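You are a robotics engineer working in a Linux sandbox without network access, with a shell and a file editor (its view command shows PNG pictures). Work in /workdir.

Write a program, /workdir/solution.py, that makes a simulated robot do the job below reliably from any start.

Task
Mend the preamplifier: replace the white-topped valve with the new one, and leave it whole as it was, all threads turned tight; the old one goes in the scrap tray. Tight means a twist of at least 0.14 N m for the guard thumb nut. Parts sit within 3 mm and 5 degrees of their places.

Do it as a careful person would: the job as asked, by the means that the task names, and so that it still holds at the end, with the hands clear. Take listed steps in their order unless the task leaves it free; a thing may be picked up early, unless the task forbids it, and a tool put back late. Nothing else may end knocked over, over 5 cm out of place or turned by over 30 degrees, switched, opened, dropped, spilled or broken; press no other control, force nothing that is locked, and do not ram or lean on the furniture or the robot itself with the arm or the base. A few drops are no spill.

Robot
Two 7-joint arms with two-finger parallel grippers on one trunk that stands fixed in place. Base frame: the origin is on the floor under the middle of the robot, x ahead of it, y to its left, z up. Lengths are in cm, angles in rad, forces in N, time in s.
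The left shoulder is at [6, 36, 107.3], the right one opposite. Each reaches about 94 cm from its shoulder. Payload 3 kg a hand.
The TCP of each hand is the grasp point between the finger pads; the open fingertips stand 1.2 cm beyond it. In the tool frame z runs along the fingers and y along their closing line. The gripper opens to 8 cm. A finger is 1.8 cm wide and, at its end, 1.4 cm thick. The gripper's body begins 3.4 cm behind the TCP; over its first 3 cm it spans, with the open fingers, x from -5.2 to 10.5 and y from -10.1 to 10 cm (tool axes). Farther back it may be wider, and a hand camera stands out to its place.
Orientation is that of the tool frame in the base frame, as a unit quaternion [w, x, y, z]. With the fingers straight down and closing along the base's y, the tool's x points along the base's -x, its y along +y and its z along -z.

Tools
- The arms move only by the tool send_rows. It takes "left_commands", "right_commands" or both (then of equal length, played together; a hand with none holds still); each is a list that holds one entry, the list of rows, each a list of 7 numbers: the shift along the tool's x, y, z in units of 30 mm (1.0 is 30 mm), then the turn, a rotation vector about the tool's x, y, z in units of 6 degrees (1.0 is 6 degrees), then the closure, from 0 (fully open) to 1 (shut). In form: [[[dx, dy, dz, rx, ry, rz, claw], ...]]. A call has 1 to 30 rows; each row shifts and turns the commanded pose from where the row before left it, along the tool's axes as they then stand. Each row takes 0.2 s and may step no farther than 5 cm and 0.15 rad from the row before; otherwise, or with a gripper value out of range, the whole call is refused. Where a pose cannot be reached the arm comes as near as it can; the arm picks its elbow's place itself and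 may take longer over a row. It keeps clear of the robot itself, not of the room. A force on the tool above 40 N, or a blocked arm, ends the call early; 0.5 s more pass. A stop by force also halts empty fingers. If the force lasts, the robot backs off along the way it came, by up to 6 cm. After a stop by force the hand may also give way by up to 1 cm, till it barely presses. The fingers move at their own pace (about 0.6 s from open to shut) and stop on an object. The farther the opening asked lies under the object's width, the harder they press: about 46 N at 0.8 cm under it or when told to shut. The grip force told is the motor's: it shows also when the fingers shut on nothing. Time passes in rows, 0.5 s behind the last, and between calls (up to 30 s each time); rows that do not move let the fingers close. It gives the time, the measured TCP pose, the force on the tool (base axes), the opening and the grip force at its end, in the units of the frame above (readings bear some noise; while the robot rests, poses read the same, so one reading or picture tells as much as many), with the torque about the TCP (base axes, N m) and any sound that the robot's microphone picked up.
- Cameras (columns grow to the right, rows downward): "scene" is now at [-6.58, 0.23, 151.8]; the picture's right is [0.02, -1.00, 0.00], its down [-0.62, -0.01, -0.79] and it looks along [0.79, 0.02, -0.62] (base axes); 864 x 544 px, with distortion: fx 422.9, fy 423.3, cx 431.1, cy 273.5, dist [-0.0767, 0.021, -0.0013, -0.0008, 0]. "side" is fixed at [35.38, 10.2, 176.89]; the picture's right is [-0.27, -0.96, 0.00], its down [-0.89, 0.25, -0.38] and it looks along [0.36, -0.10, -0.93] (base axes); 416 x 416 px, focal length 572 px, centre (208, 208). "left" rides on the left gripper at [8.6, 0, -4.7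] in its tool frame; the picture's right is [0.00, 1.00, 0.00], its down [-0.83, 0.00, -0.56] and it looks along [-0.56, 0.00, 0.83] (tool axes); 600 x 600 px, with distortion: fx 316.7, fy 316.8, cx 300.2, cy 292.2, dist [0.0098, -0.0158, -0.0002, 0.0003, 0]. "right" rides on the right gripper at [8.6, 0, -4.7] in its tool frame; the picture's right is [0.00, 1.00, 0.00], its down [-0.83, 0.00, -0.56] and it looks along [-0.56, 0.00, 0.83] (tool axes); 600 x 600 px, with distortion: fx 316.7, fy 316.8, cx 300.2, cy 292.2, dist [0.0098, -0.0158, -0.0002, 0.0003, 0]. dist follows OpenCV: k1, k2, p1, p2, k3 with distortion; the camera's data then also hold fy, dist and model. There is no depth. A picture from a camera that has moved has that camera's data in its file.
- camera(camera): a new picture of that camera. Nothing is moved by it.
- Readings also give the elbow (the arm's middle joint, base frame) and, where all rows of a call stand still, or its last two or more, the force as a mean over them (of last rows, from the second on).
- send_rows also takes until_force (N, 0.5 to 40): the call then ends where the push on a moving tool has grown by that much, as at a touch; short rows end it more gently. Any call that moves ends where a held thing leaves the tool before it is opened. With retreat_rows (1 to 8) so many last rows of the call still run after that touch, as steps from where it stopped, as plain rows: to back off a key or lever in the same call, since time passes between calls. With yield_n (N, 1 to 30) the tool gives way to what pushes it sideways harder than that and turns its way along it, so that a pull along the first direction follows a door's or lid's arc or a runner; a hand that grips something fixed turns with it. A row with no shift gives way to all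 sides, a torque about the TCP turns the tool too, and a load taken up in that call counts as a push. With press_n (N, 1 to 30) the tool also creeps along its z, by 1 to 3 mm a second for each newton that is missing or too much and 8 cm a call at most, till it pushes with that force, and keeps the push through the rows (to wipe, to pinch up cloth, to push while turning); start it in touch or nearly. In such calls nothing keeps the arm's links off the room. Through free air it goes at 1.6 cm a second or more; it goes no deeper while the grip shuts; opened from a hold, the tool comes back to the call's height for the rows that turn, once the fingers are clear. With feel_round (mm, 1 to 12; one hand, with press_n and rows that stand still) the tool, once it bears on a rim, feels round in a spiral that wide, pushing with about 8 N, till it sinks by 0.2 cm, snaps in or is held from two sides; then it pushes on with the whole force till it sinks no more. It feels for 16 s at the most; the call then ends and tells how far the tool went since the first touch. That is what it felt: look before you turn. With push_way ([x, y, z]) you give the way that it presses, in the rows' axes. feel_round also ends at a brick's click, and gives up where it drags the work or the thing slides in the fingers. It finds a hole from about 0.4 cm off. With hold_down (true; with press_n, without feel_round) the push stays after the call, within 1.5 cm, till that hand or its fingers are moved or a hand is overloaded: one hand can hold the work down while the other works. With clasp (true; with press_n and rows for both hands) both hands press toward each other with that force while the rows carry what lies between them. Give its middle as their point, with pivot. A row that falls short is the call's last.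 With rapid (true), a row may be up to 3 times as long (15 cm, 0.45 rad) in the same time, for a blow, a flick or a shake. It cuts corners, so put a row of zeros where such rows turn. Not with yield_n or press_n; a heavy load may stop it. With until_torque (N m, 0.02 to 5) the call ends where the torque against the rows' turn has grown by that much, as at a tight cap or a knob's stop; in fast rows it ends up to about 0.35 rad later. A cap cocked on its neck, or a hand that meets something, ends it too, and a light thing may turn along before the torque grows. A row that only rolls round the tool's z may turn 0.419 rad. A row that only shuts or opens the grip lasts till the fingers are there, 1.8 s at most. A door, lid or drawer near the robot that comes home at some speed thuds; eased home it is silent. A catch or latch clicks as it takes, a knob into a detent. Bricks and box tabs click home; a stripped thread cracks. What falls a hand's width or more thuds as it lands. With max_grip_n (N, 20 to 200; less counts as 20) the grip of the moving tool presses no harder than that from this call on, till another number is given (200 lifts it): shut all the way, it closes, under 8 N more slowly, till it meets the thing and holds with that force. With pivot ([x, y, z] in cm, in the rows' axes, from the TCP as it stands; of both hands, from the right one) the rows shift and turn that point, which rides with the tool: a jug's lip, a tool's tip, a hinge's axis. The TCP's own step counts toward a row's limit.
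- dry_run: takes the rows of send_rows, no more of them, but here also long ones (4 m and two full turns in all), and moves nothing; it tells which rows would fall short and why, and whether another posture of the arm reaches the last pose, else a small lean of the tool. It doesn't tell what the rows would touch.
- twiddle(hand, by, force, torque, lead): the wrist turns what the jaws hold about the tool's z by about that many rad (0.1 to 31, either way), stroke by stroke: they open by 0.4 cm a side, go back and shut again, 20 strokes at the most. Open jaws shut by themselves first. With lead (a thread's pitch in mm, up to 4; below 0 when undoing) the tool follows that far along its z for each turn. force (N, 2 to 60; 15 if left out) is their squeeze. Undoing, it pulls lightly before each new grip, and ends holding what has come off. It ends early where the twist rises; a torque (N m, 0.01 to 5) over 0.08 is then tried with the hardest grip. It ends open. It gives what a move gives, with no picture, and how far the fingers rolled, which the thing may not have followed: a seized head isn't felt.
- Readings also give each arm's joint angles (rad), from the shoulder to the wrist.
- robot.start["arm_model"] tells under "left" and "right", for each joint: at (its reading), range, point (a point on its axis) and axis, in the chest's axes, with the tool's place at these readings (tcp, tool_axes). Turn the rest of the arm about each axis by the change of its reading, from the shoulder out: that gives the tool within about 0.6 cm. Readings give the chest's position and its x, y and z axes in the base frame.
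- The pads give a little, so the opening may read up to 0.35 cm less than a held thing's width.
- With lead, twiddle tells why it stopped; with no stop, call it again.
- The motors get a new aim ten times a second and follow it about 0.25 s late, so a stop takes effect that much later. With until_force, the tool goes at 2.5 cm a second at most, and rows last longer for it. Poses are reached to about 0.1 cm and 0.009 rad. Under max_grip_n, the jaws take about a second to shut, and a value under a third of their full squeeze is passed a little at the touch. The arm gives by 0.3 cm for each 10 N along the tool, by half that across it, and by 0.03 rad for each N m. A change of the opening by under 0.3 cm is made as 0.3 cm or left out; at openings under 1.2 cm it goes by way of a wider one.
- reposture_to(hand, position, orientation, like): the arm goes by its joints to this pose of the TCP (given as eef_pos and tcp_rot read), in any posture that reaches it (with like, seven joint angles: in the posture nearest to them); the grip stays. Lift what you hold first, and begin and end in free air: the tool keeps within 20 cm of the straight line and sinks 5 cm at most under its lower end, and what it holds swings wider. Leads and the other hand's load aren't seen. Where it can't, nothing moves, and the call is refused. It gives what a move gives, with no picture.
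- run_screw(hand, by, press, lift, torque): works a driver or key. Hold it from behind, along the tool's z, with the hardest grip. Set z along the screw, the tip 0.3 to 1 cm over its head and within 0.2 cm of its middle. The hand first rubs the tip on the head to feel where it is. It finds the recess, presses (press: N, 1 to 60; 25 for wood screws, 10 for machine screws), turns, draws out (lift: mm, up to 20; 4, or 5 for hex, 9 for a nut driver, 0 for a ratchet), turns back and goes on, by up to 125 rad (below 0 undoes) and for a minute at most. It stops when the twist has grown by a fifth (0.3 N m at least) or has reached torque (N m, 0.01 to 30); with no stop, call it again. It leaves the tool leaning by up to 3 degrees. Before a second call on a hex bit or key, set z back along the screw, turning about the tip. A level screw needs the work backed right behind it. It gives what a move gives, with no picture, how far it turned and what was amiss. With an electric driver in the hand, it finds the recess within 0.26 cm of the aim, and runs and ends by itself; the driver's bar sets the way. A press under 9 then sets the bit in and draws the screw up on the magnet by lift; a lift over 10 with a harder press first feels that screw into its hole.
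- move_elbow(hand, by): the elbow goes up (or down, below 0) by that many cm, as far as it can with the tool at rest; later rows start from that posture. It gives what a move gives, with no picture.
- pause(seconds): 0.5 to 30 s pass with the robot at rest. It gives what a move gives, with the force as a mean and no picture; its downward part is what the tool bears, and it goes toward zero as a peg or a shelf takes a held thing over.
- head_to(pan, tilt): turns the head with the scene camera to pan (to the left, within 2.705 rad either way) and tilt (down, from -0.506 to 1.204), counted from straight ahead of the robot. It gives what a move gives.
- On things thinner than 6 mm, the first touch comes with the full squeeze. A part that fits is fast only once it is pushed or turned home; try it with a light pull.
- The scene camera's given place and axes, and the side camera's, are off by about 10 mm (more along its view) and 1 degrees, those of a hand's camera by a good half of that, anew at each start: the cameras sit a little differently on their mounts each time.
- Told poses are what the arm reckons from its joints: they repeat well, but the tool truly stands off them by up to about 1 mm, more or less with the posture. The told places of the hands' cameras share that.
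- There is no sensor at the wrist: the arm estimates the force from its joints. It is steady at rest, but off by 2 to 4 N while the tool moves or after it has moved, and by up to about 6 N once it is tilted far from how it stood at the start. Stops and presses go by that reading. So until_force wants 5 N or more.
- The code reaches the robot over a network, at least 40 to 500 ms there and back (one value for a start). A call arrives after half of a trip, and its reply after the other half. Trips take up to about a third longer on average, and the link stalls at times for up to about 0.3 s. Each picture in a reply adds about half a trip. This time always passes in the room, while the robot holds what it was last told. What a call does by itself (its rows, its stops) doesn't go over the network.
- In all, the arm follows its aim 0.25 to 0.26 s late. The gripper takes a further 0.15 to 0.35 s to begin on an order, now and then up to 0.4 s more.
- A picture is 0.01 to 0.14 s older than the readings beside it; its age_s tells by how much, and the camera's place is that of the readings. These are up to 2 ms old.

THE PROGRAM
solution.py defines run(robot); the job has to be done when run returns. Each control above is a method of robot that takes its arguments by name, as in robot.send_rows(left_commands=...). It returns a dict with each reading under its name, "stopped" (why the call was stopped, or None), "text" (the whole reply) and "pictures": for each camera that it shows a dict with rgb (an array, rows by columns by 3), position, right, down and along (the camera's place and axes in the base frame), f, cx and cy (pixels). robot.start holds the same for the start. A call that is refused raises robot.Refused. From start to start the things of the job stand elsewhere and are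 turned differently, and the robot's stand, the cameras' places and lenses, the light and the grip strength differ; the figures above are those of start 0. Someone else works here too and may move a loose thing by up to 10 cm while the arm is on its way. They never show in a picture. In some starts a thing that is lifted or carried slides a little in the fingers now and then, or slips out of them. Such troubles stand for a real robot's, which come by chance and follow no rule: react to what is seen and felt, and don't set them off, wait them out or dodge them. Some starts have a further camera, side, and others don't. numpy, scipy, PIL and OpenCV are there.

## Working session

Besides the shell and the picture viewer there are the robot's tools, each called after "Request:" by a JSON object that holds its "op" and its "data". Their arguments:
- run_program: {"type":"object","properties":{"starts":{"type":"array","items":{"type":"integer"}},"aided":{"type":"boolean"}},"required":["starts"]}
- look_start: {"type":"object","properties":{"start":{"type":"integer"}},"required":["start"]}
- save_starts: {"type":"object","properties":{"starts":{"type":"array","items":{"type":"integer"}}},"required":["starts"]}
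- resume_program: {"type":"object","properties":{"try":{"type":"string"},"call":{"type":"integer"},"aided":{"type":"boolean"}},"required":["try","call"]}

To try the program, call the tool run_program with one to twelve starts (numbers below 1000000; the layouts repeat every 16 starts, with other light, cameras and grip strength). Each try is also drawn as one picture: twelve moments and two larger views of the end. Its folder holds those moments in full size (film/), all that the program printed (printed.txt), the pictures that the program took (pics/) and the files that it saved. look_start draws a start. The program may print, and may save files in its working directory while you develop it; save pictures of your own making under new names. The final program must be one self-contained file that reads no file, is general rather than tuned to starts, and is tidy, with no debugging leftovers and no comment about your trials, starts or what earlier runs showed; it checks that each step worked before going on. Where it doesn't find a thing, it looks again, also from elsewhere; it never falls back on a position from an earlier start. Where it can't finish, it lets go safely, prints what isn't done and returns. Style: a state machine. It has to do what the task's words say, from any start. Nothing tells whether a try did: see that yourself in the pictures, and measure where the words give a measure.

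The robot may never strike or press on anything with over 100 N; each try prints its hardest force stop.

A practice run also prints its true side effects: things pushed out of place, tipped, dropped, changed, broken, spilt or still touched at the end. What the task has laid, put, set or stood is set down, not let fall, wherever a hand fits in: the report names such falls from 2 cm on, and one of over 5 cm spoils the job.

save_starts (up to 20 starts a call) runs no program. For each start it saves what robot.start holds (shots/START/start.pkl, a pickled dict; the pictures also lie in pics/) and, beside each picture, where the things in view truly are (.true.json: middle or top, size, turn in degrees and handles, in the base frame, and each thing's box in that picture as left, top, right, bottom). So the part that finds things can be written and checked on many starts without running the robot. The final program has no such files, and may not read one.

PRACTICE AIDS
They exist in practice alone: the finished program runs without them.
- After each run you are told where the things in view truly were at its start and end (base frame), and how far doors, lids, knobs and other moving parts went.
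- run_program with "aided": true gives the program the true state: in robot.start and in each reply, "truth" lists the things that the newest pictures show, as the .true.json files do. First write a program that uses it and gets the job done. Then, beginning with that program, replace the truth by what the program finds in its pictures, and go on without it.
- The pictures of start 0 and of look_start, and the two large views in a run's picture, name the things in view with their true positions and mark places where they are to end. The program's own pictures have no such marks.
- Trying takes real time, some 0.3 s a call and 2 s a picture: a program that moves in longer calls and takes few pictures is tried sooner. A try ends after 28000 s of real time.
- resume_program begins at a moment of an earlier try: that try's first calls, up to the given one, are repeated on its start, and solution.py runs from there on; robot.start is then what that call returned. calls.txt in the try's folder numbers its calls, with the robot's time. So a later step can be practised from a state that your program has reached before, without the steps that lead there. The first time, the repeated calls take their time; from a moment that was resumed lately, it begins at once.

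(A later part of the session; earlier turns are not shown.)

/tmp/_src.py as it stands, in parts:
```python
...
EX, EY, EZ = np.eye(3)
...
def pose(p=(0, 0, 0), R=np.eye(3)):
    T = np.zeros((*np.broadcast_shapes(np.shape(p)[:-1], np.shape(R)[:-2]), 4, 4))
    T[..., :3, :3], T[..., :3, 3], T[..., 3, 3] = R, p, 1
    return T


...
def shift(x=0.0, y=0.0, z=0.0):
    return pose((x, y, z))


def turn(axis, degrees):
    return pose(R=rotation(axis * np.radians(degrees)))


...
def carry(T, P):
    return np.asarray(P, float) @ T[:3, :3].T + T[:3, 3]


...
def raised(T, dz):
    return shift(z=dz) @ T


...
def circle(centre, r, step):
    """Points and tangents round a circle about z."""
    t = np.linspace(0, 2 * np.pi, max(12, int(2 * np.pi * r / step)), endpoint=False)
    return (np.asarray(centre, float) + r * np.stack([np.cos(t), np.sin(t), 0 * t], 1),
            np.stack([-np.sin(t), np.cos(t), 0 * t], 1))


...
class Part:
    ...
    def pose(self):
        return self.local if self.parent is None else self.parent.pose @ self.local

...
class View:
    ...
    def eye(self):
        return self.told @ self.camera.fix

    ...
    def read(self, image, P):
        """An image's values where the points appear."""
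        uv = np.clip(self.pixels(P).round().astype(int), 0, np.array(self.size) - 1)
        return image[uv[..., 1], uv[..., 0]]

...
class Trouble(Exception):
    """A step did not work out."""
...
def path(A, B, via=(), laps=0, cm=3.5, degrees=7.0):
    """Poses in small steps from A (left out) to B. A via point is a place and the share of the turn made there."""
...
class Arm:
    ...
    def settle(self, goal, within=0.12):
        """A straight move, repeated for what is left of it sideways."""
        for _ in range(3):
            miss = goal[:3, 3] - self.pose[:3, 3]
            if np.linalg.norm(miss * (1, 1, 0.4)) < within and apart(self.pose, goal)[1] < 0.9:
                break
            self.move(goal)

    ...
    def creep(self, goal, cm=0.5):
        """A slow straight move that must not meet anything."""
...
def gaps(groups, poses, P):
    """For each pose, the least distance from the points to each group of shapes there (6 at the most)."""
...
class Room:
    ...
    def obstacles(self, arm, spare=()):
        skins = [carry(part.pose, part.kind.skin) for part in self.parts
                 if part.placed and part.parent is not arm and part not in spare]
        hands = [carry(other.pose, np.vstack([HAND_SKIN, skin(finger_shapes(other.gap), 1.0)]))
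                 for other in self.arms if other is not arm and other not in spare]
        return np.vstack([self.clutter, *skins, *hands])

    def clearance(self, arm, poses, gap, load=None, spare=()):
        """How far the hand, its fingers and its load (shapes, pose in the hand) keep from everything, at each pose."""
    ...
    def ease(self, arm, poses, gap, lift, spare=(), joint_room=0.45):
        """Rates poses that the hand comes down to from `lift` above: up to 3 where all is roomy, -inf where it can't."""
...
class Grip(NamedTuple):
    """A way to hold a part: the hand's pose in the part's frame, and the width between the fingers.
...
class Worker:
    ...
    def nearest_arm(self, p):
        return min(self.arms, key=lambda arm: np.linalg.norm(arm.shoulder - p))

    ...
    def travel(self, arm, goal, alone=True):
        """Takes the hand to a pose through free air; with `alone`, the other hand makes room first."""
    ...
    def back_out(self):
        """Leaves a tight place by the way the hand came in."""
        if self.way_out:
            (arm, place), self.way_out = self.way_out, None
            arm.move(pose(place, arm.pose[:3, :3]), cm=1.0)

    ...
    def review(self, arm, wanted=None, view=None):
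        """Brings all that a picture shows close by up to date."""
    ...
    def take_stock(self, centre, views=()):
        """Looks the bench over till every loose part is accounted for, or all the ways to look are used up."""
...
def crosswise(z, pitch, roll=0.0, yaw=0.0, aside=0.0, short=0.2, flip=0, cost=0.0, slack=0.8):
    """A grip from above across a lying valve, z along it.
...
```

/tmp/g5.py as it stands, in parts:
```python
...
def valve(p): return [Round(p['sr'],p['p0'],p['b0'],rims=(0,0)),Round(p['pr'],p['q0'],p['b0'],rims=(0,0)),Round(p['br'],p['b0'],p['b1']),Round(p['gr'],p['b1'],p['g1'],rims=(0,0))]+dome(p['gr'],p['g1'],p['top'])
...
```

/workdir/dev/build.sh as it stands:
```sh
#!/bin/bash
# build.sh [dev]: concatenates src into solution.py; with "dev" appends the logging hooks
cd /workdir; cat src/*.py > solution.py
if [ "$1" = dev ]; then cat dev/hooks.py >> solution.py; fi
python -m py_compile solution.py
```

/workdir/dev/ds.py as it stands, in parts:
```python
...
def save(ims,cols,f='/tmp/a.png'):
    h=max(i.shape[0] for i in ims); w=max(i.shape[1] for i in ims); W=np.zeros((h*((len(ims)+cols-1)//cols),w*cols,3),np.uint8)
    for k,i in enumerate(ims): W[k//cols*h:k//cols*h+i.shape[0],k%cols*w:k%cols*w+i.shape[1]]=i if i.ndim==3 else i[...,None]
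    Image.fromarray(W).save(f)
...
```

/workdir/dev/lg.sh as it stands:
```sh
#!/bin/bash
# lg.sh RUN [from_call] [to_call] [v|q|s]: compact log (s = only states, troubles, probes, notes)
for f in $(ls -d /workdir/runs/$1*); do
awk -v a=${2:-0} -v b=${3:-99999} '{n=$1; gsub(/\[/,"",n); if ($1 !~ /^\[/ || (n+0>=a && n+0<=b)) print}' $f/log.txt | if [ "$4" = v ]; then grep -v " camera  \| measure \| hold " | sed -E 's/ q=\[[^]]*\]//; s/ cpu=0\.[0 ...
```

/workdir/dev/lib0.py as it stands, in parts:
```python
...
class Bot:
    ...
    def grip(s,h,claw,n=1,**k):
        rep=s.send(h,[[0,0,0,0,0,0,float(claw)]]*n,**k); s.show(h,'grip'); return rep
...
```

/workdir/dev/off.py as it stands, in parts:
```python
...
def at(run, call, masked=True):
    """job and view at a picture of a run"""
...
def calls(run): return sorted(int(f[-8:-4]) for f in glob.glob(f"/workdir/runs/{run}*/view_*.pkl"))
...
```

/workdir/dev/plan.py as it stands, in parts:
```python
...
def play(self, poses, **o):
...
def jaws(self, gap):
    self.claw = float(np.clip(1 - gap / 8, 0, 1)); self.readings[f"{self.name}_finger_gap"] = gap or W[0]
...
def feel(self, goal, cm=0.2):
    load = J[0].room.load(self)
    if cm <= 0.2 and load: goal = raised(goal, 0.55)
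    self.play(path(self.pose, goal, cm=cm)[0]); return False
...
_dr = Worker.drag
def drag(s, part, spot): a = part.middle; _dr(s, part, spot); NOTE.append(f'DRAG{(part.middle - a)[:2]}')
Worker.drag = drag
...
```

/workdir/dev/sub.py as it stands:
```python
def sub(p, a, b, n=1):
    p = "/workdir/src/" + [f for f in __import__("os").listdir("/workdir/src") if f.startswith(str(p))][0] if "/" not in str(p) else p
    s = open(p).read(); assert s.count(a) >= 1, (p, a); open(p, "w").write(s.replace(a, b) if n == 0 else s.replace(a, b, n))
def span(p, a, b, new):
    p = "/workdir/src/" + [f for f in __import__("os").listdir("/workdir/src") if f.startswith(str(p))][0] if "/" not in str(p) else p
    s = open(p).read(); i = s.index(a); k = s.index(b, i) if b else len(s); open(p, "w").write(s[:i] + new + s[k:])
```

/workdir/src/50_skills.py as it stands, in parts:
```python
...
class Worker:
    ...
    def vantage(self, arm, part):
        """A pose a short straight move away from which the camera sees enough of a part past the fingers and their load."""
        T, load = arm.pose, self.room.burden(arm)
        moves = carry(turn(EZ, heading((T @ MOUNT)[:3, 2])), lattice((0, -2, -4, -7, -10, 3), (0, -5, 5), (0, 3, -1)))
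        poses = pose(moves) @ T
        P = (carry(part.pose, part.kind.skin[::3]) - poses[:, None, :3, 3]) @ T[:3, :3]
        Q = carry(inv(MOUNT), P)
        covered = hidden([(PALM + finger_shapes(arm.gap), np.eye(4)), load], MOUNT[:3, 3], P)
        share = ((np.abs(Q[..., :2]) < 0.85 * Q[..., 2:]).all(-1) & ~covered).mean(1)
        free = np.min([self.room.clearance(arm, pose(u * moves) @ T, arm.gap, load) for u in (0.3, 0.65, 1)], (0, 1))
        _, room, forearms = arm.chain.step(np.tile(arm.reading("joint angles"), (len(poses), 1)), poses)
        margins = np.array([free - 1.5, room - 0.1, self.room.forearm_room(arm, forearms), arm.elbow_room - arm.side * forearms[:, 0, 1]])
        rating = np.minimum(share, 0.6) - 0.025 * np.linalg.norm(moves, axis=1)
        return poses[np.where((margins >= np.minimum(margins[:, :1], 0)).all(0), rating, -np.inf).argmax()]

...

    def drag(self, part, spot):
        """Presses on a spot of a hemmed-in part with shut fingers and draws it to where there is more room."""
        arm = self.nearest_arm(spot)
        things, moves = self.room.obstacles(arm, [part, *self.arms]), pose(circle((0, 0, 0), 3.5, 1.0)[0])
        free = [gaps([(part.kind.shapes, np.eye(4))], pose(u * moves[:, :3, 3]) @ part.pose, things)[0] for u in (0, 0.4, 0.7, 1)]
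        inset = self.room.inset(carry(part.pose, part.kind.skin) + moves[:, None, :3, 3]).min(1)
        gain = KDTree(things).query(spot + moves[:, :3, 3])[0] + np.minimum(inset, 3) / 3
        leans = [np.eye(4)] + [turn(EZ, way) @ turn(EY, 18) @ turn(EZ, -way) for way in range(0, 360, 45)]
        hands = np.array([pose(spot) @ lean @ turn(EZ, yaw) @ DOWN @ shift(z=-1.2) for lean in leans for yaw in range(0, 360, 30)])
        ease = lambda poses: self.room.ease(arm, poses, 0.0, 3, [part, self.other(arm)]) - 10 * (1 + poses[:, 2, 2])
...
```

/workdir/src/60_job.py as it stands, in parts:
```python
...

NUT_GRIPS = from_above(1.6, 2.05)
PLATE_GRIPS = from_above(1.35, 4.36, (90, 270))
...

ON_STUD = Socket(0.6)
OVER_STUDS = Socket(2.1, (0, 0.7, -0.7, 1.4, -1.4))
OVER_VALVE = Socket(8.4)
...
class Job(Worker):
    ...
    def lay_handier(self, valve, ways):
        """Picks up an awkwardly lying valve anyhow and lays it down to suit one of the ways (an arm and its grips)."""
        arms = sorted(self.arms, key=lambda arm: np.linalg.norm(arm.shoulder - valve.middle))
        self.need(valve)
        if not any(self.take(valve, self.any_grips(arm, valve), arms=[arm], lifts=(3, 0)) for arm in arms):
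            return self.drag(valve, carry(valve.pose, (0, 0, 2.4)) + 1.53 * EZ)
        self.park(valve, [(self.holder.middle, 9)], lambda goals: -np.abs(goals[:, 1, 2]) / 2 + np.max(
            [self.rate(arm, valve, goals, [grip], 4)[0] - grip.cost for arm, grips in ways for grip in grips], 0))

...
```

```bash
cd /workdir && sed -i 's/np.minimum(share, 0.6) - 0.025 \* np/np.minimum(share, 0.6) - 0.012 * np/' src/50_skills.py && ls runs/028_start38/ | head -40 | tr '\n' ' '; W=250 dev/lg.sh 028_start38 30 50 v; cat > /tmp/v.py <<'EOF'
exec(open("/workdir/dev/off.py").read())
c=calls("028_start38"); print(c[:30])
ims=[]
for call in [k for k in c if 20<k<45][-6:]:
    j,arm,v=at("028_start38",call,False); ims.append(np.clip(v.rgb*1.2,0,255).astype(np.uint8)[60:560,50:550])
save(ims,3)
EOF
python3 /tmp/v.py
```

```text
calls.txt film film.png log.txt pics printed.txt solution.py state_0000.pkl state_0034.pkl state_0045.pkl state_0050.pkl state_0061.pkl state_0066.pkl state_0072.pkl state_0078.pkl state_0085.pkl state_0091.pkl state_0097.pkl state_0103.pkl state_0109.pkl view_0003.pkl view_0005.pkl view_0007.pkl view_0009.pkl view_0011.pkl view_0013.pkl view_0015.pkl view_0017.pkl view_0019.pkl view_0022.pkl view_0024.pkl view_0026.pkl view_0028.pkl view_0030.pkl view_0032.pkl view_0034.pkl view_0038.pkl view_0045.pkl view_0047.pkl view_0050.pkl [31 46s] r rows 12 p=[69.84 7.41 98.71] yaw=70.9 lean=11.8 F=[-1.1 -0.1 0.1] Mz=-0.07 gap=7.99
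[33 49s] r rows 10 p=[ 72.34 5.1 103.12] yaw=129.8 lean=11.9 F=[-0.9 0.8 0.3] Mz=-0.19 gap=7.99
[34 49s] calibrated n=7 amp [71.12 10.12 79.66] -0.18 fix [-0.22 -0.29 0.84] [ 0.35 -0.25 0. ] ERR [ 0.02 0.12 -0.36] yaw -0.2/-90.0 tilt 0.0/0
[34 49s] calibrated n=7 amp [71.09 10.1 79.81] -0.14 fix [-0.24 -0.21 0.71] [ 0.32 -0.16 -0.01] ERR [-0.01 0.1 -0.21] yaw -0.1/-90.0 tilt 0.0/0
[34 49s] calibrated n=9 amp [71.05 10.03 79.81] 0.05 fix [ 0.16 -0.01 -0.46] [-0.14 -0.64 0.32] ERR [-0.05 0.03 -0.21] yaw 0.0/-90.0 tilt 0.0/0
[34 49s] seek scrap tray True [ 83.8 -18.39 79.81] ERR [ 0.2 0.21 -0.19] yaw 80.5/-100.0 tilt 0.0/0
[34 49s] seek holder True [73.05 26.31 79.81] ERR [-0.05 0.01 -0.19] yaw 58.2/-122.0 tilt 0.0/0
[34 49s] seek new valve True [67.95 21.65 81.54] ERR [-0.03 0.04 -0.14] yaw 162.8/56.0 tilt 92.4/93
[34 49s] STATE STAND_VALVE
[34 49s] choose new valve None
[34 49s] choose new valve None
[34 49s] choose new valve None
[34 49s] choose new valve None
[35 70s] l rows 1 p=[ 47.86 36.06 118.15] yaw=-0.1 lean=0.2 F=[ 0.2 -1. -0.4] Mz=-0.06 gap=0.0 cpu=20.1
[36 75s] r rows 20 p=[ 48. -36.11 118.31] yaw=0.0 lean=0.3 F=[-0.6 0.9 -0.4] Mz=0.02 gap=7.99
[37 79s] l rows 17 p=[70.36 21.37 87.14] yaw=-90.0 lean=18.0 F=[-0.4 -1.1 0.7] Mz=0.00 gap=0.0
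[39 80s] l rows 2 p=[70.26 21.22 87.17] yaw=-89.4 lean=18.1 F=[-0.8 -1.2 1. ] Mz=0.02 gap=0.0
[40 82s] l rows 6 {'until_force': 6.0} p=[70.26 21.2 84.88] yaw=-89.4 lean=18.1 F=[ 0.2 -1.5 1.8] Mz=0.09 gap=0.0
[41 84s] l rows 8 {'until_force': 6.0} p=[70.31 21.32 84.51] yaw=-89.4 lean=18.1 F=[ 0.3 -1.5 1.9] Mz=-0.04 gap=0.0 stopped in row 6: TOUCH
[42 86s] l rows 15 {'press_n': 7, 'push_way': [0.3100013693522964, -0.0012394137572928343, 0.9507353022020584]} p=[68.48 22.17 84.21] yaw=-89.0 lean=18.2 F=[ 1.6 -2.4 -0.3] Mz=-0.03 gap=0.0 stopped in row 10: the force on the tool passed its limit at
[43 88s] l rows 5 p=[68.41 22.11 88.23] yaw=-89.0 lean=18.2 F=[ 0.2 -0.7 0. ] Mz=-0.14 gap=0.0
[44 89s] l rows 1 p=[68.41 22.11 88.23] yaw=-89.0 lean=18.2 F=[ 0.1 -0.8 -0.2] Mz=-0.13 gap=4.96
[45 89s] seek new valve False
[45 89s] STATE STAND_VALVE
[45 89s] TROUBLE STAND_VALVE: not to be found: the new valve
[46 93s] l rows 15 p=[58.2 32.29 99.73] yaw=-0.0 lean=9.9 F=[ 0.4 -2.1 0.1] Mz=-0.02 gap=4.96
[48 95s] l rows 8 p=[ 47.95 36.01 118.34] yaw=-0.1 lean=0.6 F=[-0.4 -1.8 0.3] Mz=-0.14 gap=4.96
[49 98s] r rows 10 p=[ 58.21 -13.24 99.74] yaw=-0.4 lean=9.8 F=[-0.2 1.7 0.5] Mz=-0.10 gap=7.99
[50 98s] seek new valve True [66.39 21.15 81.54] ERR [-0.15 0.12 -0.14] yaw 172.6/80.0 tilt 92.4/93
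[50 98s] STATE STAND_VALVE
[50 98s] choose new valve None
[50 98s] choose new valve None
[50 98s] choose new valve None
[50 98s] choose new valve None
[3, 5, 7, 9, 11, 13, 15, 17, 19, 22, 24, 26, 28, 30, 32, 34, 38, 45, 47, 50, 54, 61, 63, 66, 69, 72, 75, 78, 82, 85]
```

View /tmp/a.png

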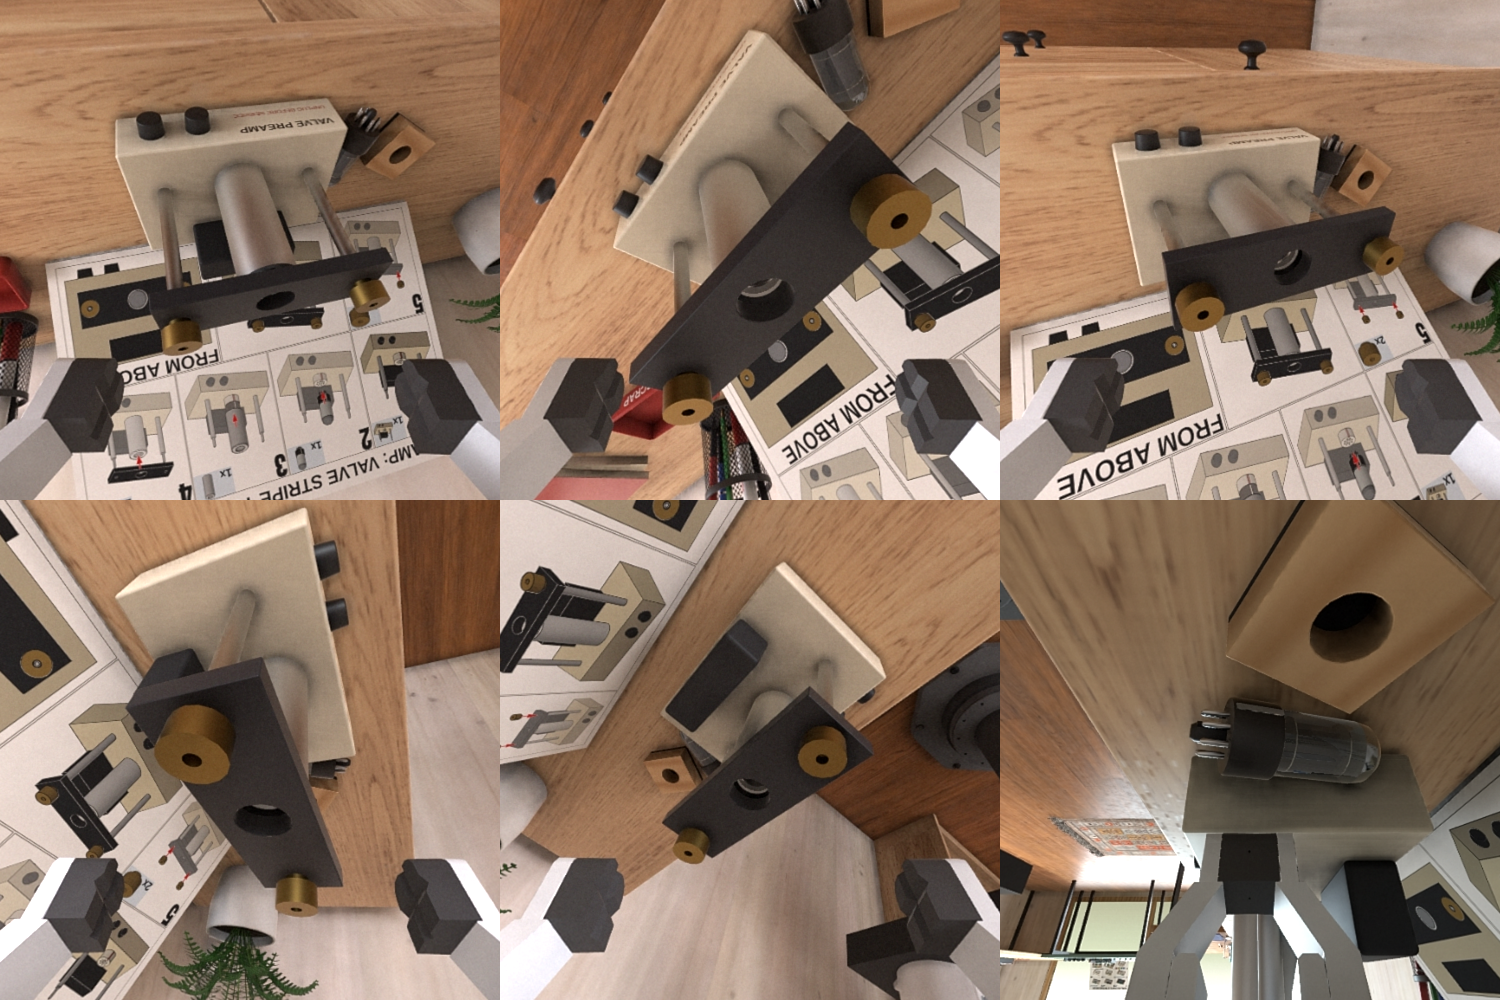

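```bash
cd /workdir && python3 - <<'EOF'
exec(open("/workdir/dev/sub.py").read())
span(50,'''
    def drag(self, part, spot):''',None,'''
    def drag(self, part, grips, bearings):
        """Bears on a hemmed-in part with the fingertips and draws it to where one of the grips has room."""
        arm, spare = self.nearest_arm(part.middle), [part, *self.arms]
        moves = np.vstack([circle((0, 0, 0), far, far / 3.5)[0] for far in (2, 3.5, 5)])
        things, shares = self.room.obstacles(arm, spare), np.linspace(0, 1, 5)
        free = [gaps([(part.kind.shapes, np.eye(4))], pose(u * moves) @ part.pose, things)[0] for u in shares]
        inset = self.room.inset(carry(part.pose, part.kind.skin) + moves[:, None]).min(1)
        room = [self.room.clearance(arm, pose(moves) @ part.pose @ grip.pose, grip.opening, spare=spare).min(0) for grip in grips]
        gain = np.minimum(np.max(room, 0), 1.2) + np.minimum(inset, 3) / 8 - 0.03 * np.linalg.norm(moves, axis=1)
        usable = (np.min(free, 0) > np.minimum(free[0], 0.4) - 0.15) & (inset > 1)
        hands, gap = part.pose @ np.array([bearing.pose for bearing in bearings]), bearings[0].width
        for move in moves[usable][np.argsort(-gain[usable])][:15]:
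            rating = np.min([self.room.ease(arm, pose(u * move) @ hands, gap, 3, spare) for u in shares[::2]], 0)
            if rating.max() > -np.inf:
                break
        else:
            raise Trouble(f"the {part.name} can't be reached")
        hand = bearings[np.argmax(rating - [bearing.cost for bearing in bearings])].pose
        arm.jaws(gap)
        self.travel(arm, raised(part.pose @ hand, 3))
        self.review(arm, part)
        arm.settle(raised(part.pose @ hand, 3))
        self.way_out = arm, arm.pose[:3, 3]
        arm.creep(raised(part.pose @ hand, 0.5))
        arm.feel(raised(part.pose @ hand, -0.9), 0.1)
        self.way_out = arm, arm.pose[:3, 3] + 3 * EZ
        arm.play(path(arm.pose, pose(move - 0.1 * EZ) @ arm.pose, cm=0.25)[0])
        part.pose, part.lost, self.way_out = pose(move) @ part.pose, True, (arm, arm.pose[:3, 3] + 3 * EZ)
        self.back_out()
        arm.jaws(5)
''')
sub(60,'''NUT_GRIPS = ''','''def astride(z, pitch, roll, spin, cost=0.0):
    """The slightly parted fingertips set on a lying valve: one on either side of its top or, spun round, both along it."""
    over = np.sqrt((1.53 if z < 3.4 else 1.39) ** 2 - (0.7 * np.cos(np.radians(spin))) ** 2)
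    T = crosswise(z, 0, roll, short=over).pose @ turn(EY, pitch) @ shift(0.9 * np.sign(pitch), 0, -1.2) @ turn(EZ, spin)
    return Grip(T, 1.4, cost + abs(roll) / 30 + abs(pitch) / 100)


NUT_GRIPS = ''')
sub(60,'''
ON_STUD = ''','''VALVE_ANYHOW = [crosswise(z, pitch, flip=flip) for z in (2.4, 4.4, 6.2) for pitch in (-40, -20, 0, 20, 40) for flip in (0, 180)]
VALVE_ASTRIDE = ([astride(*row) for row in itertools.product((2.2, 4.4, 6.2), range(-48, 49, 12), (-12, 0, 12), (0, 180))]
                 + [astride(5.2, 0, roll, spin, 1.0) for roll in (-22, -11, 0, 11, 22) for spin in (90, 270)])

ON_STUD = ''')
sub(60,'''            return self.drag(valve, carry(valve.pose, (0, 0, 2.4)) + 1.53 * EZ)
''','''            self.drag(valve, VALVE_ANYHOW, VALVE_ASTRIDE)
            return self.take_stock(self.amp.pose[:3, 3])
''')
sub("/workdir/dev/plan.py","def drag(s, part, spot): a = part.middle; _dr(s, part, spot);","def drag(s, part, *x): a = part.middle; _dr(s, part, *x); part.lost = False;")
EOF
export OMP_NUM_THREADS=1; python3 dev/plan.py "[6]" v 2>&1 | (head -26; tail -2) | cut -c1-220
```

```text
    left 16 [70.26 20.84 87.49] yaw -17 lean 34 room 0.43 clear 0.7
    left 6 [70.26 20.84 84.99] yaw -17 lean 34 room 0.41 clear 0.7
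    left 16 [70.26 20.84 83.59] yaw -17 lean 34 room 0.38 clear 0.4
    left 16 [67.1  22.36 83.49] yaw -17 lean 34 room 0.32 clear 0.3
    left 4 [67.1  22.36 86.49] yaw -17 lean 34 room 0.33 clear 1.3
    left 7 [66.26 22.68 85.15] yaw -17 lean 18 room 0.39 clear 3.3
    left 7 [66.26 22.68 82.15] yaw -17 lean 18 room 0.73 clear 2.0
    left 10 [66.26 22.68 84.55] yaw -17 lean 18 room 0.74 clear 2.2
    left 2 [66.26 22.68 85.15] yaw -17 lean 18 room 0.79 clear 3.4
    left 27 [ 70.13 -10.54  86.15] yaw -62 lean 18 room 0.67 clear 2.6
    left 8 [ 70.13 -10.54  82.85] yaw -62 lean 18 room 0.75 clear 1.8
    left 6 [ 70.13 -10.54  82.1 ] yaw -62 lean 18 room 0.75 clear 1.8
    left 5 [ 70.13 -10.54  86.1 ] yaw -62 lean 18 room 0.76 clear 1.9
    left 25 [ 48.02  35.99 118.3 ] yaw 0 lean 0 room 0.78 clear 2.5
    right 15 [ 70.58 -11.4   86.12] yaw -62 lean 2 room 0.64 clear 5.5
    right 9 [ 70.58 -11.4   82.12] yaw -62 lean 2 room 0.65 clear 2.4
    right 10 [ 70.58 -11.4   84.52] yaw -62 lean 2 room 0.65 clear 3.7
    right 3 [ 70.58 -11.4   86.12] yaw -62 lean 2 room 0.64 clear 5.5
    right 17 [ 68.14 -15.47  91.88] yaw 38 lean 40 room 0.78 clear 6.0
    right 8 [ 67.13 -17.14  94.25] yaw 90 lean 55 room 1.13 clear 6.0
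    left 17 [ 67.13 -10.59 102.73] yaw -90 lean 35 room 0.81 clear 6.0
    left 16 [ 67.13 -14.61  97.  ] yaw -90 lean 35 room 0.81 clear 1.3
    right 8 [ 67.13 -22.05  97.69] yaw 90 lean 55 room 1.13 clear 4.7
    right 17 [ 48.   -36.01 118.3 ] yaw -0 lean 0 room 0.80 clear 6.0
    left 26 [73.11 26.17 90.1 ] yaw -62 lean 0 room 0.70 clear 3.6
    left 2 [73.11 26.17 88.5 ] yaw -62 lean 0 room 1.08 clear 3.2
The preamplifier is mended.
6 cpu 47 t 352 DRAG[-3.15  1.52] l:new@[0,-22] elb l:new l:left@[-2,25] l:right@[-2,-19] l:guard@[0,45] l:shield@[-2,33] r:old l:new l:shield Vp[-5,0,0] l:guard 
```

```bash
cd /workdir
dev/build.sh dev && python3 -c "import ast;ast.parse(open('solution.py').read())"
```

```text
(no output)
```

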